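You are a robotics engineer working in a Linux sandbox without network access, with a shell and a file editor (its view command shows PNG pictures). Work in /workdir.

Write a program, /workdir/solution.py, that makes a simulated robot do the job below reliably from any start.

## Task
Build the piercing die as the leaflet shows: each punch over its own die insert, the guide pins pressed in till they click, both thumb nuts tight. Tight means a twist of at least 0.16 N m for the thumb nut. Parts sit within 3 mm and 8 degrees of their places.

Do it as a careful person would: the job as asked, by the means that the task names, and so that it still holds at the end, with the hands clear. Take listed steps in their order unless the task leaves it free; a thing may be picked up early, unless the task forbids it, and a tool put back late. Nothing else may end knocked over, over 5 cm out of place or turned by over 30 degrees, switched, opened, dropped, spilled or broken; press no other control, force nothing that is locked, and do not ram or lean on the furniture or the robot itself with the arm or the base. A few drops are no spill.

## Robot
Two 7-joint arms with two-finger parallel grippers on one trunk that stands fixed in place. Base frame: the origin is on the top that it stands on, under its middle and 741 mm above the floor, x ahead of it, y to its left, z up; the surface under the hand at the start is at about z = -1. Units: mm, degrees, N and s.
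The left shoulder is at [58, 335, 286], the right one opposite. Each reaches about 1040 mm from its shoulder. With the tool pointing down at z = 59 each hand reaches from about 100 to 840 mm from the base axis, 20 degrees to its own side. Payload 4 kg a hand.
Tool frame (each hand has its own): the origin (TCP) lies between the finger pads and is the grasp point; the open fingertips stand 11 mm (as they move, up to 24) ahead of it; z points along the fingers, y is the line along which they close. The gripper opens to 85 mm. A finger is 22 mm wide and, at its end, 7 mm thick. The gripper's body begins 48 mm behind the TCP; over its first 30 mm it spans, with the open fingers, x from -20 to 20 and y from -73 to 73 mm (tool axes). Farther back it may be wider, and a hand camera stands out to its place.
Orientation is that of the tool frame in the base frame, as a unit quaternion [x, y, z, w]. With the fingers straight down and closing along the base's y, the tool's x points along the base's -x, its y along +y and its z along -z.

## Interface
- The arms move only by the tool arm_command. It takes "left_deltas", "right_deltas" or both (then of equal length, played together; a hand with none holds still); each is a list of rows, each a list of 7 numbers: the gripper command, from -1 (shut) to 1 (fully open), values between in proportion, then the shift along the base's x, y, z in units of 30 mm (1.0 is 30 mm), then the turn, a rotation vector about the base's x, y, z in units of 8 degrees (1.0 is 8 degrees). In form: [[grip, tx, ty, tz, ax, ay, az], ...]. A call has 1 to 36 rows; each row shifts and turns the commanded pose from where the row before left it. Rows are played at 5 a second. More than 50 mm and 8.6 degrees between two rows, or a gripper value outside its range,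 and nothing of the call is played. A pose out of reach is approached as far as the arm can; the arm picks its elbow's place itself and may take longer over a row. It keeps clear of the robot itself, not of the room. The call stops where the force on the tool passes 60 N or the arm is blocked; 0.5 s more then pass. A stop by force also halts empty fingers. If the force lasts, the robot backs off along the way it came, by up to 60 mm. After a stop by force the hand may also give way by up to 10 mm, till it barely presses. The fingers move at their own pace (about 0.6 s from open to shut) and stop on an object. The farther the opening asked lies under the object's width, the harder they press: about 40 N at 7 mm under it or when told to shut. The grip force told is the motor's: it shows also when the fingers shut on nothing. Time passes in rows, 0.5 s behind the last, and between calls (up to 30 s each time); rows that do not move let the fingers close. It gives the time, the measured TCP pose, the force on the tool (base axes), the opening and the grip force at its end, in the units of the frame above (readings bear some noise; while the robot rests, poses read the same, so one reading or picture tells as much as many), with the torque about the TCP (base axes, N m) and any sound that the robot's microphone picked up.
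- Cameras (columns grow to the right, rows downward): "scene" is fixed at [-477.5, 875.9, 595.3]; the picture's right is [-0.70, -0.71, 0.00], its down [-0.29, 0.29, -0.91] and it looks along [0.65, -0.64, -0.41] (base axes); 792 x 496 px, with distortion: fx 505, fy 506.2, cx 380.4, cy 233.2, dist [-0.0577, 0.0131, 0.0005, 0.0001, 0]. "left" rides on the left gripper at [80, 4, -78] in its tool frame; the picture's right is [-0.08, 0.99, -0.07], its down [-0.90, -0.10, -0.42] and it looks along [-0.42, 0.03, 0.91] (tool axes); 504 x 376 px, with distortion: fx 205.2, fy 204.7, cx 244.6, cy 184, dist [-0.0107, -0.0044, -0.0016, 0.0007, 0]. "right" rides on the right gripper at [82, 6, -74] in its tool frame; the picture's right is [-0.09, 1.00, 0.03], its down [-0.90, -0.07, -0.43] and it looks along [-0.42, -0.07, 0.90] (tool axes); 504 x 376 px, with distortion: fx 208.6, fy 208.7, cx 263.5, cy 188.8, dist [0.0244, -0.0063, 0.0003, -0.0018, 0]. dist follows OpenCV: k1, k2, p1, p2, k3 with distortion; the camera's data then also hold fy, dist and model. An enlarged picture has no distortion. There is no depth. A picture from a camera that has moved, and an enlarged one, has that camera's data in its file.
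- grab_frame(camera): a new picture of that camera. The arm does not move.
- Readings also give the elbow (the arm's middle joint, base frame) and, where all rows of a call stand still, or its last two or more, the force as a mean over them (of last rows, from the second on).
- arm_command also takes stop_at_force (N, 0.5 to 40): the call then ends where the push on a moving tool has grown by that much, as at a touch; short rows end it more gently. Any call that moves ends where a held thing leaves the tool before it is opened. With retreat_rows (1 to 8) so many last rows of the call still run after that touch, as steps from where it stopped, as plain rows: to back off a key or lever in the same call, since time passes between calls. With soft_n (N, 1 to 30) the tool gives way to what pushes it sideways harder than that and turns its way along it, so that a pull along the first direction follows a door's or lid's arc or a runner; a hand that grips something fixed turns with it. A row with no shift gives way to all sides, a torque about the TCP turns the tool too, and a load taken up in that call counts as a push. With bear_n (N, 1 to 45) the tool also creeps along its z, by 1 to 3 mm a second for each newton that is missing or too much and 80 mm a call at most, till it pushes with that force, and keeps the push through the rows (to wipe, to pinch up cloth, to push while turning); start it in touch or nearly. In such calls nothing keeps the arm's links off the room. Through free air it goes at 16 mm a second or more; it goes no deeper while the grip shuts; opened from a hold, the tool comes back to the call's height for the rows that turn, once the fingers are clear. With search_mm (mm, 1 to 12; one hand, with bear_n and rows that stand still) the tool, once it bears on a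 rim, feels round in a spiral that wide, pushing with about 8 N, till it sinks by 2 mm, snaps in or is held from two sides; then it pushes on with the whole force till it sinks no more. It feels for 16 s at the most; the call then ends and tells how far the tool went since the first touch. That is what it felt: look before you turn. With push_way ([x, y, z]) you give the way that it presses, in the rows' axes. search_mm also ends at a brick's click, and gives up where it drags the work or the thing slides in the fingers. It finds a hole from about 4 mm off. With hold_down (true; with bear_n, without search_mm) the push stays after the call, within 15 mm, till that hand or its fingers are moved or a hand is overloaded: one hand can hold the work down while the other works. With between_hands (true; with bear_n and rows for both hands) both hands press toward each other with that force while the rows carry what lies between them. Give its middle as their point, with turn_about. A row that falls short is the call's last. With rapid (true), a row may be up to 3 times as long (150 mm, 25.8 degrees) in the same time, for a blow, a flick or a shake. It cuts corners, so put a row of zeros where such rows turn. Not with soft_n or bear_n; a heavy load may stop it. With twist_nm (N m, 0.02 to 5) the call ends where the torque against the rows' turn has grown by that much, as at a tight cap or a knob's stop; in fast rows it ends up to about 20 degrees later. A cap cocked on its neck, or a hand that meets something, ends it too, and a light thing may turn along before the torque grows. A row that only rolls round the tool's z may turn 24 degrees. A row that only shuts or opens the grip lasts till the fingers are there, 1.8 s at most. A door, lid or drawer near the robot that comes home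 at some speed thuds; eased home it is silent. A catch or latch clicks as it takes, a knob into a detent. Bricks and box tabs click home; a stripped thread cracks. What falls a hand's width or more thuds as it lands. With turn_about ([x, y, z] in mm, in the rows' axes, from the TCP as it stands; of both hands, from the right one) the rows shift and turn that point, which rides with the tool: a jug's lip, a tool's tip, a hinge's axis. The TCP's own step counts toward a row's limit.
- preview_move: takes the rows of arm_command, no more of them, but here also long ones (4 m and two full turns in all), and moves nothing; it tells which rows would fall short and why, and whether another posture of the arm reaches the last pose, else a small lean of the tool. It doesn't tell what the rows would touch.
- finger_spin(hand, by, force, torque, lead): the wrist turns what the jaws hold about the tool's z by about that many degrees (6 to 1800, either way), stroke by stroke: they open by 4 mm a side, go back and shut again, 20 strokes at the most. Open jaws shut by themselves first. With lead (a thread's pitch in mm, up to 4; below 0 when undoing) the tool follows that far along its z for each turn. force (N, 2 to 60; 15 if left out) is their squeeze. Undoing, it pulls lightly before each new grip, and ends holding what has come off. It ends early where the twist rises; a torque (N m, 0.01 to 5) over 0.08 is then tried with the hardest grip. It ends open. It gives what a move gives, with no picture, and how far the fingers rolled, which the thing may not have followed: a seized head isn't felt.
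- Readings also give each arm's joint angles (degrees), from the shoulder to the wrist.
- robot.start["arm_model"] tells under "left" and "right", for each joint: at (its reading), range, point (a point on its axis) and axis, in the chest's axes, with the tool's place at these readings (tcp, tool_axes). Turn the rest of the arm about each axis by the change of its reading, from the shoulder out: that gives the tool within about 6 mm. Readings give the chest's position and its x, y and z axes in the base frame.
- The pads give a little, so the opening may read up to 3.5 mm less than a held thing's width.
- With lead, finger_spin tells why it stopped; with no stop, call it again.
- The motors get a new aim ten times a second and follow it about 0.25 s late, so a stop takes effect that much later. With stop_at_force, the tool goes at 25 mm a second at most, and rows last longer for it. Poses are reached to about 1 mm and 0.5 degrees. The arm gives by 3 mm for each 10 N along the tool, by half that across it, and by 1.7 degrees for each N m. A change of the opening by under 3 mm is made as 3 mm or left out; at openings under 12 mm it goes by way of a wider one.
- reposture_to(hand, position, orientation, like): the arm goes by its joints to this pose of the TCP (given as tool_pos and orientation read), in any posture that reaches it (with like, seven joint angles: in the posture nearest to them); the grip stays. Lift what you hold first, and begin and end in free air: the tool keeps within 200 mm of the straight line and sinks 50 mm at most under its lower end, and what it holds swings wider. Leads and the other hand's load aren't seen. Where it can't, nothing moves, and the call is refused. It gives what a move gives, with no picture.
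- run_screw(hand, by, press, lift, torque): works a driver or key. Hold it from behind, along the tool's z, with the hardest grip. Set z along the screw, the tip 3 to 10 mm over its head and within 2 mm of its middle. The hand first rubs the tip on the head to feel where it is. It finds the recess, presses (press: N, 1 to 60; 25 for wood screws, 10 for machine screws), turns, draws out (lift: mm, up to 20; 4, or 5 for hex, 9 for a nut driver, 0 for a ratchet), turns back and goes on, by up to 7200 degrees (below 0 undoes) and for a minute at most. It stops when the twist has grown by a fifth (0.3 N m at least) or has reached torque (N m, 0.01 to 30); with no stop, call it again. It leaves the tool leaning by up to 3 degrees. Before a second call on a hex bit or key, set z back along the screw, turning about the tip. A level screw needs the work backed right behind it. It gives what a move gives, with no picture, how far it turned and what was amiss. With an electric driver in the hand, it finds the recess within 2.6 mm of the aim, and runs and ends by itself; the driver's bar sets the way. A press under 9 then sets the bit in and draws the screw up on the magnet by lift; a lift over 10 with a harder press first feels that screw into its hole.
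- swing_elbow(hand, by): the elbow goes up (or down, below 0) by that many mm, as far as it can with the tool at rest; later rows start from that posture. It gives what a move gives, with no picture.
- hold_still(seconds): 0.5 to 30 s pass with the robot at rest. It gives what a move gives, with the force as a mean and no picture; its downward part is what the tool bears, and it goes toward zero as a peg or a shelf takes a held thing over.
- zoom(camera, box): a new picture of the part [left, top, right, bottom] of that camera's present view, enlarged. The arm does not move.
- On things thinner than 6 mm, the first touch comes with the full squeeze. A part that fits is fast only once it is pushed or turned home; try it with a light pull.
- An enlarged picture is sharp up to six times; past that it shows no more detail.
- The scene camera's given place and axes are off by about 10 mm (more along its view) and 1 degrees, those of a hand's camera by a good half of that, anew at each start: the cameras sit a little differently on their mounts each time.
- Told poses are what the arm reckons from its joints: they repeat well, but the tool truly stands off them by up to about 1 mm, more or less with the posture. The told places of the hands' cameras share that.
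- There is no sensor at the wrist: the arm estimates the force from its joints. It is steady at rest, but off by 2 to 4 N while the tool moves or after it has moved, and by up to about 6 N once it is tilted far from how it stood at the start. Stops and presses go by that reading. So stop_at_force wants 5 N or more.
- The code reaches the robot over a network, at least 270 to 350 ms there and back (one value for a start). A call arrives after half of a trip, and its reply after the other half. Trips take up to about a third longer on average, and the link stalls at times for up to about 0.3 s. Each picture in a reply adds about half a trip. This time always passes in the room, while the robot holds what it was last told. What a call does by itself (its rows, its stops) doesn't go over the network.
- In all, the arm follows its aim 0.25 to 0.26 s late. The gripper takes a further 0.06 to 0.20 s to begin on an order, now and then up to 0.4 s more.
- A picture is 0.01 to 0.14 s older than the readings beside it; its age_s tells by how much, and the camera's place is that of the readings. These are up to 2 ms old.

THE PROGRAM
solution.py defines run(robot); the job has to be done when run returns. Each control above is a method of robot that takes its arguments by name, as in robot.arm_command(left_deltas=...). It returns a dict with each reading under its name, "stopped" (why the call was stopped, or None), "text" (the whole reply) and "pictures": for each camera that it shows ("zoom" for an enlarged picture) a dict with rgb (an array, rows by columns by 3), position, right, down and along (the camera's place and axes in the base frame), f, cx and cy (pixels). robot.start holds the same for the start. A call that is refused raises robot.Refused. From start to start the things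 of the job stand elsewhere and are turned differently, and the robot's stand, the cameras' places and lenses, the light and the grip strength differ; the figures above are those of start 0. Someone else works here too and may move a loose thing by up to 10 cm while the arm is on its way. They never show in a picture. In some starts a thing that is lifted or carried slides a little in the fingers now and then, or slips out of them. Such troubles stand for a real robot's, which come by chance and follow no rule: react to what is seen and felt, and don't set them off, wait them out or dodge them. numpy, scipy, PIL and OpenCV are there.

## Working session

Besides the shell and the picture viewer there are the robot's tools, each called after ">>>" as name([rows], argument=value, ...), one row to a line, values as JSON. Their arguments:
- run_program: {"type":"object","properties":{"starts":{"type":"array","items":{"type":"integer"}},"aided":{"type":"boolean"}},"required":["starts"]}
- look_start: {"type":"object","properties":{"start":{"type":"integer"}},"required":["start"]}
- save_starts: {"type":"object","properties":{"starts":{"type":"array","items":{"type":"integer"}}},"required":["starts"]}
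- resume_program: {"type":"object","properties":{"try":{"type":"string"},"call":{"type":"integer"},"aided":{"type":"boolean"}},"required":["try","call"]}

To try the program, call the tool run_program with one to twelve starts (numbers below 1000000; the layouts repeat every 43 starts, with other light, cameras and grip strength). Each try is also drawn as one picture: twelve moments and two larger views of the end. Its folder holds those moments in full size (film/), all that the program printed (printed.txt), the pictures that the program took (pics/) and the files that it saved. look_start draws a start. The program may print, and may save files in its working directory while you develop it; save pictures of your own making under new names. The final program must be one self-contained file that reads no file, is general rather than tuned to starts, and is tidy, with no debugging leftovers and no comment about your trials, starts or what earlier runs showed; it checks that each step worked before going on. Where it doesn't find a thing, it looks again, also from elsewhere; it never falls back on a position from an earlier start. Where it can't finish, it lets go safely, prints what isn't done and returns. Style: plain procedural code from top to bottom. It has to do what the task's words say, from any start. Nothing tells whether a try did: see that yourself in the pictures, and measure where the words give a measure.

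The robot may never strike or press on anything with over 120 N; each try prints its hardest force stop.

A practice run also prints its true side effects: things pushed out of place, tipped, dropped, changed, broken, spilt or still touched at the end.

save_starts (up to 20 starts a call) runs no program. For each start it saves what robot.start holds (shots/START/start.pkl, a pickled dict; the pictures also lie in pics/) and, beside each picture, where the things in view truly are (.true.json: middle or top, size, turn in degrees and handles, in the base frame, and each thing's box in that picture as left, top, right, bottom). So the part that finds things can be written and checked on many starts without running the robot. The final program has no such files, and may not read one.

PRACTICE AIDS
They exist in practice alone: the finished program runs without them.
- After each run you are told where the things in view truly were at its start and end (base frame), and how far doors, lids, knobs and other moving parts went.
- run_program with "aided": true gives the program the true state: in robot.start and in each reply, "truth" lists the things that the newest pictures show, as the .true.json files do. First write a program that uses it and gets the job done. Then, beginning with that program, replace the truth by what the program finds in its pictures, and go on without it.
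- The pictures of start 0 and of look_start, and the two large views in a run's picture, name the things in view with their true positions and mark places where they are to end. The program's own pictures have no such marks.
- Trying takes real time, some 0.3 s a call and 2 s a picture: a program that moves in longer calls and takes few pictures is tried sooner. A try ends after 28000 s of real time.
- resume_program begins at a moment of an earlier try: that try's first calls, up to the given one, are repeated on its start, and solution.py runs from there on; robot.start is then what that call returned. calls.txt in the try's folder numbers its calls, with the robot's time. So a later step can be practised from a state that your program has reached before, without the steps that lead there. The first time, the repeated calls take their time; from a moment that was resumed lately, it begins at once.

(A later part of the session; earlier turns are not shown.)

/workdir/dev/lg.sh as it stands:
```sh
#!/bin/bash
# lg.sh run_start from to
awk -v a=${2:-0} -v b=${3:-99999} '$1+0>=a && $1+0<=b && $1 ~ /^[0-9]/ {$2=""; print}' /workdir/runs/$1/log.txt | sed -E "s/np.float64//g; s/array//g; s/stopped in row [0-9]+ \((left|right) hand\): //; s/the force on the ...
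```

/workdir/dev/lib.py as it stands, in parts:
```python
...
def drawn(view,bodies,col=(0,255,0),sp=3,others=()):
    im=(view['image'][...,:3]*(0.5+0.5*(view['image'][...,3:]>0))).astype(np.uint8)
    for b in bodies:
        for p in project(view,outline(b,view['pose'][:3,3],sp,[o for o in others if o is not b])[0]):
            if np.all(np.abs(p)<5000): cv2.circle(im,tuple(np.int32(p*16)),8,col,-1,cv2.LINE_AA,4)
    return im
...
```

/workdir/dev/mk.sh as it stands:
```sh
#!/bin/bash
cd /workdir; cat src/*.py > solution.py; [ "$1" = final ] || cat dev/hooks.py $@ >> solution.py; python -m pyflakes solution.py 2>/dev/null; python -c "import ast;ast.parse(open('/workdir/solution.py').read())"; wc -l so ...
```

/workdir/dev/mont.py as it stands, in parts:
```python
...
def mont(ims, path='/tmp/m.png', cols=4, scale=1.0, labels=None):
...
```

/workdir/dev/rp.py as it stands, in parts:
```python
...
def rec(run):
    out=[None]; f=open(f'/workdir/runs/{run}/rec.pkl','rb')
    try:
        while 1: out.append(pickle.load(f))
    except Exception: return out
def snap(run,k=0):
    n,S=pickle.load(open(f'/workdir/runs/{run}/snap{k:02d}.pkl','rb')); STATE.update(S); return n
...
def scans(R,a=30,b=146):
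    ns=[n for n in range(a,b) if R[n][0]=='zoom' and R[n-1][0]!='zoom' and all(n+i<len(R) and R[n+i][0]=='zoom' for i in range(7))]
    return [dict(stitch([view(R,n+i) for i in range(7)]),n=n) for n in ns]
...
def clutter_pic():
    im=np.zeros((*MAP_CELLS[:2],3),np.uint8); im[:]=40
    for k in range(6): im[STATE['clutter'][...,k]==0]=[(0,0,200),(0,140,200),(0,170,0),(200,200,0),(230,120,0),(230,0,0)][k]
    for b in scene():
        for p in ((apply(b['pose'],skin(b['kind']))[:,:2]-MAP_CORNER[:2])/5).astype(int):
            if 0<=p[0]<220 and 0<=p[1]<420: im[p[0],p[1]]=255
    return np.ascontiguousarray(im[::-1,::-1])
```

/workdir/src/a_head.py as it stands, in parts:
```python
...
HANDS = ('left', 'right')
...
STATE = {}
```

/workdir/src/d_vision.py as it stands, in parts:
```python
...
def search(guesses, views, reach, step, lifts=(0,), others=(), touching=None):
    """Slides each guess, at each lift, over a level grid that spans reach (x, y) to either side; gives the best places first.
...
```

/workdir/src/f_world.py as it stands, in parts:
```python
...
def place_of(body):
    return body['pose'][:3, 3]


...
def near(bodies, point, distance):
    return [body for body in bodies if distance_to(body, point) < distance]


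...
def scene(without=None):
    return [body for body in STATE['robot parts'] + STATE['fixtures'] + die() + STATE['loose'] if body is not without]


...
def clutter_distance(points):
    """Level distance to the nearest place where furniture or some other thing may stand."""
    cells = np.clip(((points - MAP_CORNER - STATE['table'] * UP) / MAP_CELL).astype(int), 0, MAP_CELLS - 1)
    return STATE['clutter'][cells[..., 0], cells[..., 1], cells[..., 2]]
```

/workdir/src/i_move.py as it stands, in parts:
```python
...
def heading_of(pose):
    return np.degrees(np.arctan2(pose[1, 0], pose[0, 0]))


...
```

```bash
cd /workdir/dev; cat > /tmp/b.py <<'E'
exec(open('/workdir/dev/rp.py').read())
for run,n,h in (('023_start13',976-905,'left'),('022_start13',1086,None),('022_start10',859,None),('023_start13',1019-905,'left')):
    R=rec(run)
    h=min(HANDS,key=lambda h:R[n][1][h+'_tool_pos'][2])
    for i in range(n-2,n+2):
        r=R[i][1]; print(i,h,r['t'],r[h+'_tool_pos'],r[h+'_ft_force'],r[h+'_gripper_width'],r[h+'_gripper_force'],r['stopped'],[ (t['centre'],t.get('tilt')) for t in r.get('truth') or [] if 'nut' in t['name']])
    print()
E
python /tmp/b.py
```

```text
69 left 2340.5 [348.3, 4.8, 19.1] [0.1, 0.5, 1.9] 41.6 0.1 None []
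70 left 2342.2 [348.4, 4.8, 19.1] [0.2, 0.3, 2.1] 29.9 31.9 None []
71 left 2344.0 [347.9, 5.2, 60.9] [0.2, 1.9, 1.7] 0.0 23.2 stopped in row 5 (left hand): the held thing left the tool; the commanded pose is now the measured one []
72 left 2345.4 [347.9, 5.3, 60.8] [0.2, 1.9, 1.7] 8.1 0.1 None []

1084 left 2448.9 [339.8, -1.0, 19.5] [-1.1, -0.1, 0.2] 41.6 0.2 None []
1085 left 2450.6 [339.8, -1.1, 19.5] [-1.2, -0.3, 0.4] 29.9 32.0 None []
1086 left 2452.4 [339.1, 0.4, 61.9] [-0.3, 0.3, -0.4] 0.0 18.1 stopped in row 5 (left hand): the held thing left the tool; the commanded pose is now the measured one []
1087 left 2453.9 [339.2, 0.4, 62.0] [0.1, -0.1, -0.3] 8.1 0.0 None []

857 left 1793.9 [379.9, -118.9, 35.6] [0.0, -0.3, 0.0] 41.2 0.0 None []
858 left 1795.3 [380.0, -119.7, 36.0] [1.1, 0.0, 0.5] 29.3 42.9 None []
859 left 1797.3 [380.1, -119.8, 78.2] [0.8, 0.6, -0.7] 0.0 22.4 stopped in row 5 (left hand): the held thing left the tool; the commanded pose is now the measured one []
860 left 1798.7 [380.2, -119.8, 78.1] [0.9, 0.7, -0.5] 8.1 0.0 None []

112 left 2454.3 [337.3, -7.5, 18.2] [-0.7, -3.2, 0.6] 41.1 0.0 None []
113 left 2456.0 [337.4, -7.5, 18.2] [-0.5, -3.4, 0.6] 29.6 32.4 None []
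114 left 2457.9 [337.5, -7.5, 60.5] [-0.9, -3.3, -1.4] 29.6 31.7 None []
115 left 2459.2 [337.3, -7.2, 92.8] [-1.9, -3.4, -2.6] 29.6 31.7 None []
```

```bash
cd /workdir/dev; python fake.py | tail -1; cd ..; dev/mk.sh
```

```text
The die is built.
1949 solution.py
```

>>> run_program(starts=[20,21,22,23,24,25,17,11])

```text
start 20: the program ran to its end; ended at 4509 s after 3278 calls; force stops 0; side effects: none; picture: runs/024_start20/film.png
truly, at the start (base frame, mm): die shoe middle [324.0, 117.0, 49.0], turned -172.0 degrees; small round die insert middle [151.0, 590.0, 17.0], turned 154.0 degrees; small round piercing punch middle [218.0, 648.0, 32.0], turned 142.0 degrees; square die insert middle [325.0, 423.0, 5.0], turned -95.0 degrees; square piercing punch middle [223.0, 548.0, 32.0], turned -58.0 degrees; large round die insert middle [263.0, 400.0, 5.0], turned -164.0 degrees; large round piercing punch middle [308.0, 529.0, 32.0], turned 6.0 degrees; pillar spacer middle [101.0, 571.0, 2.0], turned -11.0 degrees; urethane spring middle [275.0, 622.0, 18.0], turned -111.0 degrees; pillar collar middle [83.0, -62.0, 0.0], turned 78.0 degrees; pillar spacer middle [164.0, 414.0, 2.0], turned 54.0 degrees; urethane spring middle [506.0, 597.0, 6.0], turned 86.0 degrees; stripper plate middle [302.0, -116.0, 18.0], turned 86.0 degrees; punch holder plate middle [402.0, -119.0, 19.0], turned 96.0 degrees; backing plate middle [485.0, -100.0, 18.0], turned 76.0 degrees; guide pin middle [495.0, 508.0, 6.0], turned 3.0 degrees
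truly, at the end (base frame, mm): die shoe middle [324.0, 117.0, 49.0], turned -172.0 degrees; small round die insert middle [363.0, 122.0, 15.0], turned 16.0 degrees; small round piercing punch middle [218.0, 648.0, 32.0], turned 142.0 degrees; square die insert middle [324.0, 117.0, 15.0], turned -172.0 degrees; square piercing punch middle [223.0, 547.0, 32.0], turned -58.0 degrees; large round die insert middle [284.0, 111.0, 15.0], turned 149.0 degrees; large round piercing punch middle [308.0, 528.0, 32.0], turned 5.0 degrees; pillar spacer middle [101.0, 571.0, 2.0], turned -11.0 degrees; urethane spring middle [275.0, 622.0, 18.0], turned -111.0 degrees; pillar collar middle [83.0, -62.0, 0.0], turned 78.0 degrees; pillar spacer middle [164.0, 414.0, 2.0], turned 54.0 degrees; urethane spring middle [506.0, 597.0, 6.0], turned 86.0 degrees; stripper plate middle [302.0, -116.0, 18.0], turned 86.0 degrees; punch holder plate middle [402.0, -119.0, 19.0], turned 96.0 degrees; backing plate middle [485.0, -100.0, 18.0], turned 76.0 degrees; guide pin middle [496.0, 453.0, 1.0], turned -67.0 degrees
Stopped: no guide pin was found. Not fitted: guide pin, spacer, spacer, stripper plate, spring, spring, holder plate, small punch, square punch, large punch, collar, collar, backing plate, thumb nut, thumb nut

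start 21: the program ran to its end; ended at 1888 s after 869 calls; force stops 0; side effects: none; picture: runs/024_start21/film.png
truly, at the start (base frame, mm): die shoe middle [294.0, -52.0, 46.0], turned -29.0 degrees; square die insert middle [228.0, 319.0, 14.0], turned -156.0 degrees; square piercing punch middle [362.0, 95.0, 18.0], turned 12.0 degrees; large round die insert middle [249.0, -465.0, 14.0], turned -9.0 degrees; large round piercing punch middle [286.0, 88.0, 18.0], turned -142.0 degrees; pillar spacer middle [319.0, 215.0, 11.0], turned 138.0 degrees; urethane spring middle [245.0, 218.0, 16.0], turned -64.0 degrees; pillar spacer middle [317.0, 286.0, 11.0], turned -132.0 degrees; urethane spring middle [420.0, 397.0, 4.0], turned -171.0 degrees; stripper plate middle [448.0, -474.0, 15.0], turned 79.0 degrees; punch holder plate middle [315.0, -466.0, 16.0], turned 91.0 degrees; backing plate middle [385.0, -439.0, 15.0], turned 83.0 degrees; guide pin middle [329.0, 360.0, 10.0], turned -125.0 degrees; thumb nut middle [171.0, -352.0, -2.0], turned 25.0 degrees; guide pin middle [533.0, 230.0, 10.0], turned 64.0 degrees; thumb nut middle [348.0, 254.0, 10.0], turned 100.0 degrees
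truly, at the end (base frame, mm): die shoe middle [294.0, -52.0, 46.0], turned -29.0 degrees; square piercing punch middle [294.0, -52.0, 58.0], turned 61.0 degrees; pillar collar middle [362.0, -89.0, 79.0], turned -143.0 degrees; pillar spacer middle [362.0, -89.0, 21.0], turned -175.0 degrees; urethane spring middle [363.0, -89.0, 50.0], turned 22.0 degrees; stripper plate middle [294.0, -52.0, 33.0], turned -29.0 degrees; punch holder plate middle [294.0, -51.0, 67.0], turned -29.0 degrees; backing plate middle [294.0, -52.0, 89.0], turned 151.0 degrees; thumb nut middle [363.0, -89.0, 101.0], turned 60.0 degrees; guide pin middle [240.0, -70.0, 16.0], turned 44.0 degrees; thumb nut middle [226.0, -14.0, 101.0], turned 96.0 degrees; orange t-shirt middle [241.0, 575.0, 32.0], its own corners (two of the hem, then the upper outer ends) [[131.0, 574.0, -1.0], [258.0, 587.0, -7.0], [146.0, 470.0, 2.0], [163.0, 642.0, -7.0]], the middle of its top edge [360.0, 556.0, -3.0], 13% lying open; shop rag middle [584.0, 667.0, 162.0], its own corners [[534.0, 733.0, 154.0], [604.0, 745.0, 155.0], [706.0, 654.0, 180.0], [544.0, 546.0, 156.0]], 53% lying open; die plates board middle [376.0, -454.0, 1.0], turned -91.0 degrees
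The die is built.

start 22: the program ran to its end; ended at 1951 s after 863 calls; force stops 0; side effects: none; picture: runs/024_start22/film.png
truly, at the start (base frame, mm): die shoe middle [265.0, -115.0, 54.0], turned -90.0 degrees; small round die insert middle [171.0, 286.0, 10.0], turned -158.0 degrees; small round piercing punch middle [200.0, 210.0, 37.0], turned 143.0 degrees; square die insert middle [264.0, 286.0, 22.0], turned 5.0 degrees; square piercing punch middle [325.0, 241.0, 37.0], turned -48.0 degrees; large round die insert middle [373.0, 120.0, 10.0], turned -28.0 degrees; large round piercing punch middle [315.0, 126.0, 25.0], turned 62.0 degrees; pillar spacer middle [203.0, 245.0, 19.0], turned -164.0 degrees; urethane spring middle [206.0, 386.0, 23.0], turned -41.0 degrees; pillar spacer middle [267.0, 353.0, 19.0], turned -62.0 degrees; urethane spring middle [389.0, 384.0, 23.0], turned 91.0 degrees; stripper plate middle [410.0, -413.0, 23.0], turned -93.0 degrees; punch holder plate middle [510.0, -425.0, 24.0], turned 105.0 degrees; backing plate middle [348.0, -424.0, 23.0], turned -87.0 degrees; guide pin middle [325.0, 384.0, 18.0], turned -133.0 degrees; thumb nut middle [272.0, -397.0, 18.0], turned 102.0 degrees
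truly, at the end (base frame, mm): die shoe middle [266.0, -115.0, 54.0], turned -90.0 degrees; large round die insert middle [266.0, -155.0, 20.0], turned -28.0 degrees; urethane spring middle [265.0, -192.0, 57.0], turned 21.0 degrees; stripper plate middle [265.0, -115.0, 41.0], turned -91.0 degrees; punch holder plate middle [265.0, -114.0, 75.0], turned -90.0 degrees; backing plate middle [266.0, -114.0, 96.0], turned 89.0 degrees; guide pin middle [223.0, -153.0, 24.0], turned -5.0 degrees; guide pin middle [224.0, -75.0, 24.0], turned 101.0 degrees; thumb nut middle [265.0, -193.0, 108.0], turned -4.0 degrees; orange t-shirt middle [197.0, 593.0, 40.0], its own corners (two of the hem, then the upper outer ends) [[88.0, 586.0, 6.0], [214.0, 606.0, 0.0], [108.0, 483.0, 10.0], [115.0, 656.0, 0.0]], the middle of its top edge [317.0, 581.0, 4.0], 13% lying open; shop rag middle [534.0, 705.0, 170.0], its own corners [[480.0, 768.0, 161.0], [549.0, 783.0, 162.0], [657.0, 699.0, 188.0], [501.0, 582.0, 163.0]], 53% lying open; die plates board middle [403.0, -421.0, 9.0], turned -87.0 degrees
The die is built.

start 23: the program ran to its end; ended at 1872 s after 877 calls; force stops 0; side effects: none; picture: runs/024_start23/film.png
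truly, at the start (base frame, mm): die shoe middle [361.0, -15.0, 46.0], turned -173.0 degrees; small round die insert middle [143.0, 256.0, 2.0], turned 29.0 degrees; small round piercing punch middle [364.0, 263.0, 29.0], turned -113.0 degrees; square die insert middle [276.0, 284.0, 14.0], turned -116.0 degrees; square piercing punch middle [237.0, 359.0, 29.0], turned 136.0 degrees; large round die insert middle [308.0, 318.0, 14.0], turned -176.0 degrees; large round piercing punch middle [306.0, 192.0, 29.0], turned 168.0 degrees; pillar spacer middle [148.0, 341.0, -1.0], turned 144.0 degrees; urethane spring middle [380.0, 410.0, 15.0], turned -154.0 degrees; pillar collar middle [228.0, -341.0, 9.0], turned 7.0 degrees; pillar spacer middle [224.0, 265.0, 11.0], turned 105.0 degrees; urethane spring middle [172.0, 390.0, 15.0], turned -93.0 degrees; pillar collar middle [242.0, -483.0, 9.0], turned 73.0 degrees; stripper plate middle [314.0, -414.0, 15.0], turned 99.0 degrees; punch holder plate middle [470.0, -366.0, 16.0], turned 90.0 degrees; backing plate middle [395.0, -404.0, 15.0], turned -83.0 degrees
truly, at the end (base frame, mm): die shoe middle [362.0, -15.0, 46.0], turned -173.0 degrees; small round die insert middle [400.0, -11.0, 12.0], turned -40.0 degrees; small round piercing punch middle [400.0, -11.0, 57.0], turned -125.0 degrees; square die insert middle [362.0, -15.0, 12.0], turned -173.0 degrees; square piercing punch middle [361.0, -16.0, 57.0], turned 97.0 degrees; large round die insert middle [322.0, -20.0, 12.0], turned 175.0 degrees; large round piercing punch middle [322.0, -20.0, 57.0], turned 152.0 degrees; urethane spring middle [439.0, -6.0, 49.0], turned 144.0 degrees; pillar collar middle [439.0, -5.0, 78.0], turned 30.0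 degrees; pillar spacer middle [439.0, -6.0, 21.0], turned 125.0 degrees; urethane spring middle [284.0, -25.0, 49.0], turned -31.0 degrees; stripper plate middle [361.0, -16.0, 33.0], turned -173.0 degrees; punch holder plate middle [362.0, -15.0, 67.0], turned -173.0 degrees; backing plate middle [362.0, -16.0, 88.0], turned -173.0 degrees; guide pin middle [395.0, 31.0, 16.0], turned 86.0 degrees; thumb nut middle [439.0, -6.0, 100.0], turned -27.0 degrees
The die is built.

start 24: the program ran to its end; ended at 1749 s after 799 calls; force stops 0; side effects: none; picture: runs/024_start24/film.png
truly, at the start (base frame, mm): die shoe middle [300.0, 123.0, 53.0], turned 166.0 degrees; small round die insert middle [165.0, 501.0, 9.0], turned -112.0 degrees; small round piercing punch middle [231.0, 287.0, 37.0], turned 67.0 degrees; square die insert middle [304.0, 253.0, 9.0], turned 33.0 degrees; square piercing punch middle [254.0, 363.0, 37.0], turned -19.0 degrees; large round die insert middle [352.0, 392.0, 21.0], turned -112.0 degrees; large round piercing punch middle [351.0, 253.0, 25.0], turned -121.0 degrees; pillar spacer middle [496.0, 455.0, 18.0], turned -78.0 degrees; urethane spring middle [480.0, 388.0, 23.0], turned -168.0 degrees; pillar collar middle [176.0, -232.0, 4.0], turned 146.0 degrees; pillar spacer middle [179.0, 369.0, 6.0], turned 21.0 degrees; urethane spring middle [251.0, 464.0, 23.0], turned 132.0 degrees; stripper plate middle [372.0, -270.0, 22.0], turned 79.0 degrees; punch holder plate middle [444.0, -274.0, 23.0], turned 83.0 degrees; backing plate middle [514.0, -298.0, 22.0], turned 78.0 degrees; guide pin middle [506.0, 343.0, 17.0], turned 155.0 degrees
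truly, at the end (base frame, mm): die shoe middle [300.0, 123.0, 53.0], turned 166.0 degrees; small round die insert middle [338.0, 114.0, 19.0], turned 116.0 degrees; small round piercing punch middle [338.0, 114.0, 65.0], turned 53.0 degrees; square die insert middle [300.0, 123.0, 19.0], turned -14.0 degrees; square piercing punch middle [300.0, 123.0, 65.0], turned -13.0 degrees; large round die insert middle [261.0, 132.0, 19.0], turned 164.0 degrees; large round piercing punch middle [261.0, 132.0, 65.0], turned -119.0 degrees; pillar spacer middle [224.0, 142.0, 28.0], turned -80.0 degrees; urethane spring middle [375.0, 105.0, 57.0], turned -171.0 degrees; pillar collar middle [224.0, 142.0, 85.0], turned 81.0 degrees; pillar spacer middle [376.0, 105.0, 28.0], turned -4.0 degrees; urethane spring middle [224.0, 141.0, 57.0], turned 69.0 degrees; stripper plate middle [300.0, 123.0, 40.0], turned 167.0 degrees; punch holder plate middle [300.0, 123.0, 74.0], turned 166.0 degrees; backing plate middle [300.0, 123.0, 95.0], turned -14.0 degrees; guide pin middle [347.0, 155.0, 23.0], turned 32.0 degrees
The die is built.

start 25: the program ran to its end; ended at 3622 s after 1581 calls; force stops 0; side effects: none; picture: runs/024_start25/film.png
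truly, at the start (base frame, mm): die shoe middle [272.0, 75.0, 51.0], turned 75.0 degrees; small round die insert middle [189.0, 350.0, 7.0], turned -44.0 degrees; small round piercing punch middle [194.0, 480.0, 22.0], turned 62.0 degrees; square die insert middle [315.0, 439.0, 19.0], turned -148.0 degrees; square piercing punch middle [316.0, 398.0, 34.0], turned -8.0 degrees; large round die insert middle [156.0, -323.0, 19.0], turned -57.0 degrees; large round piercing punch middle [321.0, 322.0, 34.0], turned -97.0 degrees; pillar spacer middle [409.0, 497.0, 16.0], turned 19.0 degrees; urethane spring middle [242.0, 446.0, 20.0], turned -28.0 degrees; pillar spacer middle [184.0, 426.0, 4.0], turned -48.0 degrees; urethane spring middle [442.0, 546.0, 20.0], turned 169.0 degrees; pillar collar middle [208.0, -92.0, 2.0], turned -1.0 degrees; stripper plate middle [225.0, -259.0, 20.0], turned 88.0 degrees; punch holder plate middle [324.0, -258.0, 21.0], turned 83.0 degrees; backing plate middle [405.0, -246.0, 20.0], turned 86.0 degrees; guide pin middle [526.0, 507.0, 15.0], turned 73.0 degrees
truly, at the end (base frame, mm): die shoe middle [268.0, 70.0, 51.0], turned 76.0 degrees; small round die insert middle [259.0, 32.0, 17.0], turned 16.0 degrees; square die insert middle [268.0, 70.0, 17.0], turned 166.0 degrees; square piercing punch middle [268.0, 70.0, 62.0], turned -104.0 degrees; large round piercing punch middle [277.0, 109.0, 62.0], turned -93.0 degrees; pillar spacer middle [286.0, 146.0, 26.0], turned -27.0 degrees; urethane spring middle [249.0, -6.0, 54.0], turned -98.0 degrees; urethane spring middle [286.0, 146.0, 54.0], turned -173.0 degrees; stripper plate middle [268.0, 70.0, 38.0], turned 76.0 degrees; punch holder plate middle [268.0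, 70.0, 72.0], turned 76.0 degrees; backing plate middle [268.0, 70.0, 93.0], turned 76.0 degrees; guide pin middle [318.0, 98.0, 21.0], turned -63.0 degrees; thumb nut middle [286.0, 146.0, 110.0], turned 18.0 degrees; guide pin middle [299.0, 22.0, 21.0], turned -175.0 degrees; thumb nut middle [249.0, -5.0, 105.0], turned 39.0 degrees; orange t-shirt middle [289.0, 773.0, 37.0], its own corners (two of the hem, then the upper outer ends) [[180.0, 783.0, 3.0], [307.0, 783.0, -3.0], [183.0, 678.0, 7.0], [218.0, 848.0, -3.0]], the middle of its top edge [405.0, 742.0, 1.0], 13% lying open
Stopped: the thumb nut would not go into its place. Not fitted: thumb nut

start 17: the program ran to its end; ended at 2496 s after 1120 calls; force stops 0; side effects: none; picture: runs/024_start17/film.png
truly, at the start (base frame, mm): die shoe middle [215.0, -201.0, 49.0], turned -76.0 degrees; small round die insert middle [226.0, 217.0, 17.0], turned 32.0 degrees; square die insert middle [527.0, 226.0, 17.0], turned 108.0 degrees; square piercing punch middle [359.0, -20.0, 20.0], turned 148.0 degrees; large round die insert middle [340.0, 95.0, 17.0], turned -85.0 degrees; large round piercing punch middle [381.0, 28.0, 32.0], turned -153.0 degrees; pillar spacer middle [173.0, 64.0, 2.0], turned -102.0 degrees; urethane spring middle [373.0, 241.0, 18.0], turned 86.0 degrees; pillar collar middle [215.0, -411.0, 12.0], turned -148.0 degrees; pillar spacer middle [185.0, 166.0, 2.0], turned 25.0 degrees; urethane spring middle [345.0, 27.0, 18.0], turned -119.0 degrees; stripper plate middle [284.0, -511.0, 18.0], turned 86.0 degrees; punch holder plate middle [422.0, -566.0, 19.0], turned -95.0 degrees; backing plate middle [364.0, -553.0, 18.0], turned 83.0 degrees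; guide pin middle [443.0, 232.0, 13.0], turned 25.0 degrees; thumb nut middle [164.0, -490.0, 1.0], turned -7.0 degrees
truly, at the end (base frame, mm): die shoe middle [215.0, -201.0, 49.0], turned -76.0 degrees; square die insert middle [215.0, -201.0, 15.0], turned -166.0 degrees; square piercing punch middle [215.0, -200.0, 60.0], turned 104.0 degrees; large round die insert middle [224.0, -239.0, 15.0], turned -94.0 degrees; large round piercing punch middle [224.0, -239.0, 60.0], turned -116.0 degrees; urethane spring middle [234.0, -276.0, 52.0], turned 131.0 degrees; urethane spring middle [197.0, -125.0, 52.0], turned -34.0 degrees; stripper plate middle [215.0, -201.0, 36.0], turned -76.0 degrees; punch holder plate middle [215.0, -201.0, 70.0], turned -76.0 degrees; backing plate middle [215.0, -201.0, 91.0], turned -76.0 degrees; guide pin middle [184.0, -249.0, 19.0], turned -32.0 degrees; thumb nut middle [196.0, -125.0, 103.0], turned 58.0 degrees; guide pin middle [165.0, -173.0, 19.0], turned 99.0 degrees; thumb nut middle [234.0, -276.0, 103.0], turned -95.0 degrees; orange t-shirt middle [267.0, 460.0, 35.0], its own corners (two of the hem, then the upper outer ends) [[158.0, 466.0, 1.0], [285.0, 471.0, -5.0], [165.0, 362.0, 4.0], [194.0, 532.0, -5.0]], the middle of its top edge [385.0, 434.0, -1.0], 13% lying open; die plates board middle [343.0, -539.0, 4.0], turned -103.0 degrees
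The die is built.

start 11: the program ran to its end; ended at 1924 s after 849 calls; force stops 0; side effects: none; picture: runs/024_start11/film.png
truly, at the start (base frame, mm): die shoe middle [310.0, -82.0, 50.0], turned -85.0 degrees; small round die insert middle [218.0, 239.0, 18.0], turned -93.0 degrees; square die insert middle [324.0, 101.0, 6.0], turned 146.0 degrees; square piercing punch middle [304.0, 217.0, 33.0], turned -61.0 degrees; large round die insert middle [390.0, 268.0, 18.0], turned -42.0 degrees; large round piercing punch middle [395.0, 164.0, 33.0], turned 25.0 degrees; pillar spacer middle [305.0, 301.0, 15.0], turned -91.0 degrees; urethane spring middle [433.0, 244.0, 19.0], turned -83.0 degrees; pillar spacer middle [197.0, 344.0, 3.0], turned 126.0 degrees; urethane spring middle [544.0, 157.0, 19.0], turned 114.0 degrees; stripper plate middle [467.0, -400.0, 19.0], turned -86.0 degrees; punch holder plate middle [342.0, -461.0, 20.0], turned -72.0 degrees; backing plate middle [400.0, -436.0, 19.0], turned 107.0 degrees; guide pin middle [538.0, 273.0, 13.0], turned -140.0 degrees; thumb nut middle [208.0, -481.0, 5.0], turned -159.0 degrees; guide pin middle [484.0, 325.0, 13.0], turned -72.0 degrees
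truly, at the end (base frame, mm): die shoe middle [310.0, -82.0, 50.0], turned -85.0 degrees; large round die insert middle [313.0, -121.0, 16.0], turned -49.0 degrees; large round piercing punch middle [313.0, -121.0, 61.0], turned 29.0 degrees; urethane spring middle [317.0, -160.0, 53.0], turned -75.0 degrees; pillar collar middle [317.0, -160.0, 82.0], turned 144.0 degrees; pillar spacer middle [316.0, -159.0, 25.0], turned 75.0 degrees; urethane spring middle [303.0, -4.0, 53.0], turned -44.0 degrees; stripper plate middle [310.0, -82.0, 37.0], turned -85.0 degrees; punch holder plate middle [310.0, -82.0, 71.0], turned -85.0 degrees; backing plate middle [310.0, -82.0, 92.0], turned -85.0 degrees; guide pin middle [264.0, -46.0, 20.0], turned -14.0 degrees; thumb nut middle [303.0, -4.0, 104.0], turned -130.0 degrees; guide pin middle [271.0, -124.0, 20.0], turned 47.0 degrees; thumb nut middle [316.0, -159.0, 104.0], turned -29.0 degrees; orange t-shirt middle [245.0, 585.0, 36.0], its own corners (two of the hem, then the upper outer ends) [[135.0, 583.0, 2.0], [262.0, 597.0, -4.0], [150.0, 479.0, 5.0], [166.0, 651.0, -4.0]], the middle of its top edge [364.0, 566.0, 0.0], 13% lying open; shop rag middle [587.0, 679.0, 165.0], its own corners [[536.0, 744.0, 157.0], [606.0, 756.0, 158.0], [709.0, 666.0, 183.0], [548.0, 557.0, 159.0]], 53% lying open
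The die is built.
```

```bash
cd /workdir; python dev/an.py '024*'
```

```text
024_start11 seek@146 | square insert: no_recheck@193 retry@193 seek@193 | guide pin: set_aside@327 | thumb nut: set_aside@754 refused@766 | END cpu 134 MB 211 built 19
024_start17 seek@145 | small insert: SLIP@157 no_travel@157 no_line_up@157 retry@159 seek@159 set_aside@187 | guide pin: set_aside@322 SLIP@336 no_travel@336 seek@338 set_aside@363 refused@375 SLIP@396 retry@398 seek@398 set_aside@422 refused@456 unseen@514 retry@514 seek@514 SLIP@550 no_travel@550 no_line_up@550 retry@552 seek@552 set_aside@576 set_aside@595 | collar: SLIP@935 no_travel@935 no_line_up@935 retry@937 seek@937 | thumb nut: set_aside@1010 set_aside@1062 | END cpu 232 MB 211 built 19
024_start20 seek@145 | guide pin: set_aside@275 set_aside@275 set_aside@296 refused@308 set_aside@339 shove@339 seek@347 set_aside@469 shove@469 seek@477 set_aside@600 shove@600 seek@600 set_aside@722 shove@722 seek@722 set_aside@844 shove@844 seek@844 set_aside@1162 shove@1162 seek@1162 set_aside@1309 shove@1309 seek@1309 set_aside@1430 shove@1430 seek@1430 set_aside@1771 shove@1771 seek@1771 set_aside@1917 shove@1917 seek@1917 set_aside@2257 shove@2257 seek@2257 set_aside@2597 shove@2597 seek@2597 set_aside@2937 shove@2937 seek@2937 | END cpu 737 MB 254 built 4
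024_start21 seek@146 | guide pin: set_aside@330 retry@364 seek@364 refused@402 | backing plate: SLIP@735 no_travel@735 no_line_up@735 retry@737 seek@737 | thumb nut: set_aside@813 | END cpu 157 MB 215 built 19
024_start22 seek@145 | guide pin: set_aside@260 no_recheck@265 seek@265 set_aside@290 refused@322 set_aside@355 | small punch: no_recheck@584 retry@584 seek@584 | thumb nut: set_aside@758 set_aside@810 | END cpu 164 MB 212 built 19
024_start23 seek@145 | large insert: no_recheck@238 retry@238 seek@238 | guide pin: set_aside@320 | backing plate: SLIP@724 retry@726 seek@726 | thumb nut: set_aside@776 set_aside@826 | END cpu 165 MB 211 built 19
024_start24 seek@145 | guide pin: set_aside@280 | spring: no_recheck@493 retry@493 seek@493 | thumb nut: set_aside@746 | END cpu 125 MB 211 built 19
024_start25 seek@145 | guide pin: SLIP@292 no_travel@292 no_line_up@292 retry@294 seek@294 set_aside@318 set_aside@395 SLIP@408 no_travel@408 seek@410 retry@439 set_aside@439 | stripper plate: no_shoe@573 no_shoe@575 no_shoe@581 | thumb nut: STOP(ingers rolled: 720.0 strokes: 5 stopped: the grip shut on nothing)@887 no_screw_on@887 retry@889 seek@889 SLIP@924 no_travel@924 no_line_up@924 retry@926 seek@926 SLIP@961 retry@963 seek@963 SLIP@997 retry@999 seek@999 SLIP@1033 retry@1035 seek@1035 SLIP@1069 retry@1071 seek@1071 SLIP@1105 retry@1107 seek@1107 SLIP@1141 retry@1143 seek@1143 SLIP@1177 retry@1179 seek@1179 SLIP@1213 retry@1215 seek@1215 SLIP@1248 retry@1250 seek@1250 SLIP@1284 retry@1286 seek@1286 SLIP@1321 retry@1323 seek@1323 SLIP@1357 retry@1359 seek@1359 SLIP@1393 retry@1395 seek@1395 SLIP@1435 retry@1437 seek@1437 SLIP@1471 retry@1473 seek@1473 SLIP@1507 retry@1509 seek@1509 SLIP@1542 retry@1544 seek@1544 SLIP@1578 retry@1580 | END cpu 268 MB 212 built 18
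```

```bash
cd /workdir; dev/lg.sh 024_start20 339 347 | cut -c1-150;  dev/lg.sh 024_start20 469 477 | cut -c1-150; dev/lg.sh 024_start20 600 600 | cut -c1-150; echo; dev/lg.sh 024_start25 868 963 | grep -v "> put_down\|< put_down\|< set_aside\|locate_shoe\|> seek\|< seek\|> set_aside" | cut -c1-165
```

```text
339 seen_in_place (guide pin (-39 -42 3) 0) 5.5 -> <guide pin [-39.1 -42.1 3.2 t0.5 h0.0] m0.92/118>
339 < fit_part -> True cpu1
339 > do_step (guide pin (39 -42 3) 0)
339 > set_aside <guide pin [496.5 508.0 5.8 t116.5 h-172.6] m0.79/649> fn
339 access_to_spot <guide pin [496.5 508.0 5.8 t116.5 h-172.6] m0.79/649> fn inf -> None cpu21
339 < set_aside -> False cpu21
339 > shove <guide pin [496.5 508.0 5.8 t116.5 h-172.6] m0.79/649>
339 plan_shove <guide pin [496.5 508.0 5.8 t116.5 h-172.6] m0.79/649> -> (left [496.5 540.1 23.4 t155.0 h90.0] [ -0. -35. 0.])
344 . arm {saf8} [496.2 539.6 23.7] F [-2.8 1.7 0.8] w 0.0
345 . arm {saf8} [497.4 506.0 24.8] F [-1.3 6.0 0.1] w 0.0
347 < shove -> True
347 > seek
469 locate_shoe (v414 v406 v431 v423) -> True <shoe [324.9 116.9 15.8 h-172.5] m0.67/8403>
469 find_parts (v374 v382 v390 v398) (large punch) (20 -603.1) (680 776.9) -> () missing []
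469 < seek -> None cpu14
469 > set_aside <guide pin [498.1 478.0 6.9 t119.3 h-166.9] m0.71/481> fn
469 access_to_spot <guide pin [498.1 478.0 6.9 t119.3 h-166.9] m0.71/481> fn inf -> None cpu21
469 < set_aside -> False cpu21
469 > shove <guide pin [498.1 478.0 6.9 t119.3 h-166.9] m0.71/481>
469 plan_shove <guide pin [498.1 478.0 6.9 t119.3 h-166.9] m0.71/481> -> (left [498.1 511.8 24.1 t155.0 h-90.0] [ -0. -35. 0.])
474 . arm {saf8} [497.9 511.7 23.8] F [-0.8 1.8 0.4] w 0.0
475 . arm {saf8} [498.0 478.1 25.0] F [-1.0 6.6 0.6] w 0.0
477 < shove -> True
477 > seek
600 locate_shoe (v545 v537 v562 v554) -> True <shoe [324.9 116.9 15.5 h-172.5] m0.67/8479>
600 find_parts (v505 v513 v521 v529) (large punch) (20 -603.1) (680 776.9) -> () missing []
600 < seek -> None cpu13
600 > set_aside <guide pin [497.2 453.1 0.3 t90.0 h111.7] m0.58/307> fn
600 access_to_spot <guide pin [497.2 453.1 0.3 t90.0 h111.7] m0.58/307> fn inf -> None cpu15
600 < set_aside -> False cpu15
600 > shove <guide pin [497.2 453.1 0.3 t90.0 h111.7] m0.58/307>
600 plan_shove <guide pin [497.2 453.1 0.3 t90.0 h111.7] m0.58/307> -> (None None None)
600 < shove -> False
600 > seek

870 check_grip left -> True <thumb nut [-0.4 -0.2 19.7 t179.9 h-0.1] m0.78/106>
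871 shoe v871 True <shoe [272.3 74.6 17.7 h74.6] m0.59/690>
873 check_grip left -> True <thumb nut [-0.5 0.3 19.7 t179.9 h-0.0] m0.74/108>
874 shoe v874 True <shoe [272.3 74.5 17.7 h74.6] m0.64/628>
875 > screw_on left (thumb nut (78 0 87) 89)
876 . arm {saf6} [293.6 149.3 132.5] F [-0.2 -0.2 -0.4] w 28.4 TOUCH
877 . arm {saf6} [293.7 149.2 132.5] F [-0.1 -0.3 -0.5] w 28.4 TOUCH
878 . fin {'by': 1800 'torque': 0.25} [293.2 149.6 132.4] F [-0.9 0.5 0.6] w 43.6 fingers rolled: 970.0 strokes: 6
879 . fin {'by': 1800 'torque': 0.25} [293.7 149.9 132.8] F [0.6 -1.0 -1.9] w 42.4 fingers rolled: 900.0 strokes: 6
880 . fin {'by': 1800 'torque': 0.25} [293.6 149.3 131.9] F [-0.3 -1.5 0.1] w 42.8 fingers rolled: 900.0 strokes: 6
881 . fin {'by': 1800 'torque': 0.25} [293.6 150.1 133.3] F [0.1 0.9 -0.1] w 43.6 fingers rolled: 900.0 strokes: 6
882 . fin {'by': 1800 'torque': 0.25} [292.9 149.9 134.0] F [0.6 -0.7 -0.1] w 42.4 fingers rolled: 900.0 strokes: 6
882 spin left 1800 5 -> ( 4570.0)
883 . fin {'by': 1800 'torque': 0.25} [294.4 149.7 134.5] F [-1.4 -0.5 -1.6] w 42.4 fingers rolled: 900.0 strokes: 6
884 . fin {'by': 1800 'torque': 0.25} [293.1 150.0 136.6] F [0.0 -1.3 -0.5] w 43.6 fingers rolled: 900.0 strokes: 6
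885 . fin {'by': 1800 'torque': 0.25} [294.3 151.1 136.5] F [0.9 -0.9 -1.3] w 43.6 fingers rolled: 900.0 strokes: 6
886 . fin {'by': 1800 'torque': 0.25} [293.9 150.0 136.6] F [0.3 -0.2 -1.5] w 42.4 fingers rolled: 900.0 strokes: 6
887 . fin {'by': 1800 'torque': 0.25} [294.4 150.9 135.1] F [-0.1 -0.6 -0.2] w 0.0 fingers rolled: 720.0 strokes: 5 stopped: the grip shut on nothing
887 spin left 1800 5 -> (the grip shut on nothing 4320.0)
887 < screw_on -> False
889 < fit_part -> False cpu4
913 find_parts (v891 v899 v907) (thumb nut) (113.9 -68.9) (473.9 371.1) 0.5 -> () missing []
913 > fit_part <thumb nut [292.9 149.6 103.6 h-7.5] m0.81/486> (thumb nut (78 0 87) 89) fn
917 recheck (v917) -> True <thumb nut [292.2 148.4 103.7 h-4.5] m0.87/159>
919 . arm {saf8} [292.0 148.2 122.1] F [1.6 1.2 1.3] w 41.2
920 recheck (v917 v920) -> True <thumb nut [292.2 148.4 103.7 h72.2] m0.83/324> cpu1
923 < pick_up -> <plan right c1.9 w29 gap12 grip[0.0 -0.0 19.4 t180.0 h-0.0] target[293.8 149.5 104.3 h-62.1]> cpu2
924 . arm {} [294.4 153.3 224.9] F [0.5 1.3 -0.9] w 0.0 the held thing left the tool
924 travel right [293.7 149.5 157.2 t179.9 h-62.1] -> False
924 < line_up -> False
926 < fit_part -> False cpu2
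951 find_parts (v929 v937 v945) (thumb nut) (114.7 -65.9) (474.7 374.1) 0.5 -> () missing []
951 > fit_part <thumb nut [288.7 145.4 109.9 h-9.6] m0.81/337> (thumb nut (78 0 87) 89) fn
955 recheck (v955) -> True <thumb nut [288.3 145.0 110.2 h-9.9] m0.90/162>
957 . arm {saf8} [288.2 144.9 129.3] F [0.5 -0.2 1.5] w 41.6
958 recheck (v955 v958) -> True <thumb nut [288.3 145.0 110.6 h60.1] m0.88/327> cpu1
961 . arm {} [288.5 145.2 170.0] F [0.5 0.5 1.1] w 0.0 the held thing left the tool
963 < pick_up -> None cpu2
963 < fit_part -> False cpu2
```

```bash
cd /workdir; cat > /tmp/sp.py <<'E'
import glob,re,sys
for f in sorted(glob.glob('runs/%s/log.txt'%sys.argv[1])):
    on=False
    for l in open(f):
        m=re.search(r'<shoe \[\S+ \S+ (\S+)',l)
        if m and not on: sz=float(m.group(1))
        m=re.search(r'check_grip.*<thumb nut \[\S+ \S+ (\S+)',l)
        if m: gz=float(m.group(1))
        if '> screw_on' in l: on=True; o=[f.split('/')[1][:3]+'_'+f.split('/')[1][9:],l.split()[4][0]]
        if on:
            m=re.search(r'\. (arm|fin) \{.*?\} \[\S+ \S+ (\S+?)\]',l)
            if m:
                r=re.search(r'rolled: (\S+)',l); o.append('%.1f'%(float(m.group(2))-sz-gz)+(':%d'%float(r.group(1)) if r else '')+('!' if r and 'stopped' in l else ''))
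            m=re.search(r'seen_in_place.*<thumb nut \[\S+ \S+ (\S+)',l)
            if m:o.append('seen '+m.group(1))
        if '< screw_on' in l: on=False; print(*o[:12])
E
python /tmp/sp.py '02[1-4]*'
```

```text
021_0 l 94.9 94.9 91.5:970 88.0:900 87.2:270! 87.3:23! seen 87.9
021_0 r 95.2 95.2 92.6:910 89.7:900 87.9:531! 87.8:2! seen 87.9
021_2 l 94.3 93.8 91.1:890 86.6:900 84.9:502! 84.9:1! seen 88.0
021_2 l 95.2 95.2 91.8:930 89.3:900 87.4:296! 87.5:21! seen 87.7
021_5 l 93.4 93.4 89.8:920 86.6:720 84.5:502! 84.4:1! seen 87.9
021_5 l 94.8 94.8 91.3:940 88.2:900 87.0:296! 86.7:23! seen 87.7
021_6 l 94.8 94.8 91.3:980 88.4:900 87.7:270! 87.7:23! seen 87.9
021_6 l 95.1 95.1 92.3:1030 89.5:770 88.4:322! 88.6:23! seen 87.7
021_7 l 95.4 95.4 93.8:1010 91.5:730 90.9:399! 91.0:23! seen 87.9
021_7 l 93.9 93.9 90.8:910 86.8:900 85.3:322! 85.3:22! seen 87.7
022_13 l 94.9 94.9 90.7:1020 87.8:900 86.3:219! 86.0:31! seen 87.9
022_16 l 95.2 95.2 92.1:1010 89.3:720 88.7:424! 88.5:1! seen 87.9
022_16 l 94.8 94.8 91.0:950 88.3:720 87.2:476! 86.9:1! seen 87.7
022_2 l 94.1 94.0 89.7:890 86.7:900 85.5:372! 85.5:2! seen 88.1
022_2 l 95.7 95.7 92.1:880 88.8:900 87.1:372! 86.8:1! seen 88.0
022_4 l 94.9 94.8 91.8:890 89.4:900 88.1:360! 88.0:2! seen 87.5
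022_4 l 95.8 95.8 92.8:900 88.8:900 87.4:322! 87.7:22! seen 87.2
022_8 l 95.3 95.3 91.5:1030 88.9:920 89.0:219! 89.2:30! seen 87.7
022_8 l 95.7 95.7 92.1:940 88.6:900 86.6:311! 85.3:23! seen 88.4
023_13 r 94.9 94.9 90.8:890 87.2:890 85.4:355! 84.1:31! seen 87.7
024_11 r 94.1 94.1 90.6:940 87.7:720 86.0:476! 85.7:22! seen 87.9
024_11 r 94.6 94.6 90.6:960 89.3:720 87.4:450! 87.3:22! seen 87.7
024_17 l 95.3 95.3 91.8:1030 89.9:930 89.4:192! 89.1:1! seen 88.1
024_17 l 94.8 94.8 91.8:1030 88.6:900 87.5:219! 87.3:31! seen 87.6
024_21 r 95.5 95.5 92.7:920 90.6:900 90.0:322! 89.9:22! seen 87.0
024_21 l 95.3 95.3 92.7:1030 90.5:900 90.0:219! 90.0:22! seen 87.8
024_22 l 94.9 94.9 90.7:1030 87.8:930 86.9:193! 86.9:1! seen 87.9
024_22 l 94.4 94.4 90.3:1030 87.8:910 86.9:193! 86.9:1! seen 87.5
024_23 r 96.0 96.0 93.3:920 90.0:900 89.8:321! 89.8:1! seen 87.7
024_23 r 95.7 95.7 92.6:940 90.3:720 88.7:476! 88.8:23! seen 87.7
024_24 l 95.6 95.6 92.0:1030 88.9:910 88.9:192! 88.8:2! seen 87.7
024_24 l 95.5 95.5 91.7:1030 89.4:780 88.4:322! 88.4:2! seen 87.7
024_25 l 94.9 94.9 91.3:900 88.2:900 87.2:322! 87.2:23! seen 88.1
024_25 l 95.1 95.1 95.0:970 95.4:900 94.5:900 95.9:900 96.6:900 97.1:900 99.2:900 99.1:900
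```

```bash
cd /workdir/dev; cat > /tmp/b.py <<'E'
exec(open('/workdir/dev/rp.py').read())
R=rec('024_start20'); snap('024_start20',4)
for b in STATE['fixtures']+near(STATE['loose'],np.r_[497,480,0],150): print(b['kind'],b['pose'][:3,3],round(heading_of(b['pose'])),b.get('match'))
print(STATE['table'],[clutter_distance(np.r_[497,y,z]) for y in (508,453) for z in (10,60,120)])
V=scans(R,477,600); v=min(V,key=lambda v:np.linalg.norm(place_of(v)[:2]-(497,453)))
print(v['n'],place_of(v))
c=cv2.resize(clutter_pic()[40:190,40:260],None,fx=3,fy=3,interpolation=0)
mont([drawn(v,scene()),c],cols=2)
E
python /tmp/b.py; grep -n "def " lib.py
```

```text
parts board [317.01 563.29   4.82] 5 0.7449194632417236
plate board [ 370.12 -114.39    4.35] 4 0.5574093415287619
leaflet [491.49 235.27   0.46] 4 0.8609522409851184
leaflet foot [491.49 235.27  -6.7 ] 4 None
spring [507.48 598.12   6.8 ] 85 0.7158377798855086
guide pin [496.49 507.97   5.75] -173 0.7906488455524759
-6.699224018080756 [np.float64(313.8862609863281), np.float64(286.500244140625), np.float64(243.52516174316406), np.float64(366.41136169433594), np.float64(339.0253448486328), np.float64(296.0502624511719)]
489 [467.91 450.23 317.21]
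9:def st_tool(s,h):
11:def load5(s,cal=True):
20:def ev(e): return make_view(e['hand'],e['pic'],e['state'][e['hand']+'_gripper_width'])
21:def survey5(s):
24:def drawn(view,bodies,col=(0,255,0),sp=3,others=()):
30:def crop(view,im,X,r=40,sc=3):
32:def yaw_of(T): return np.degrees(np.arctan2(T[1,0],T[0,0]))
```

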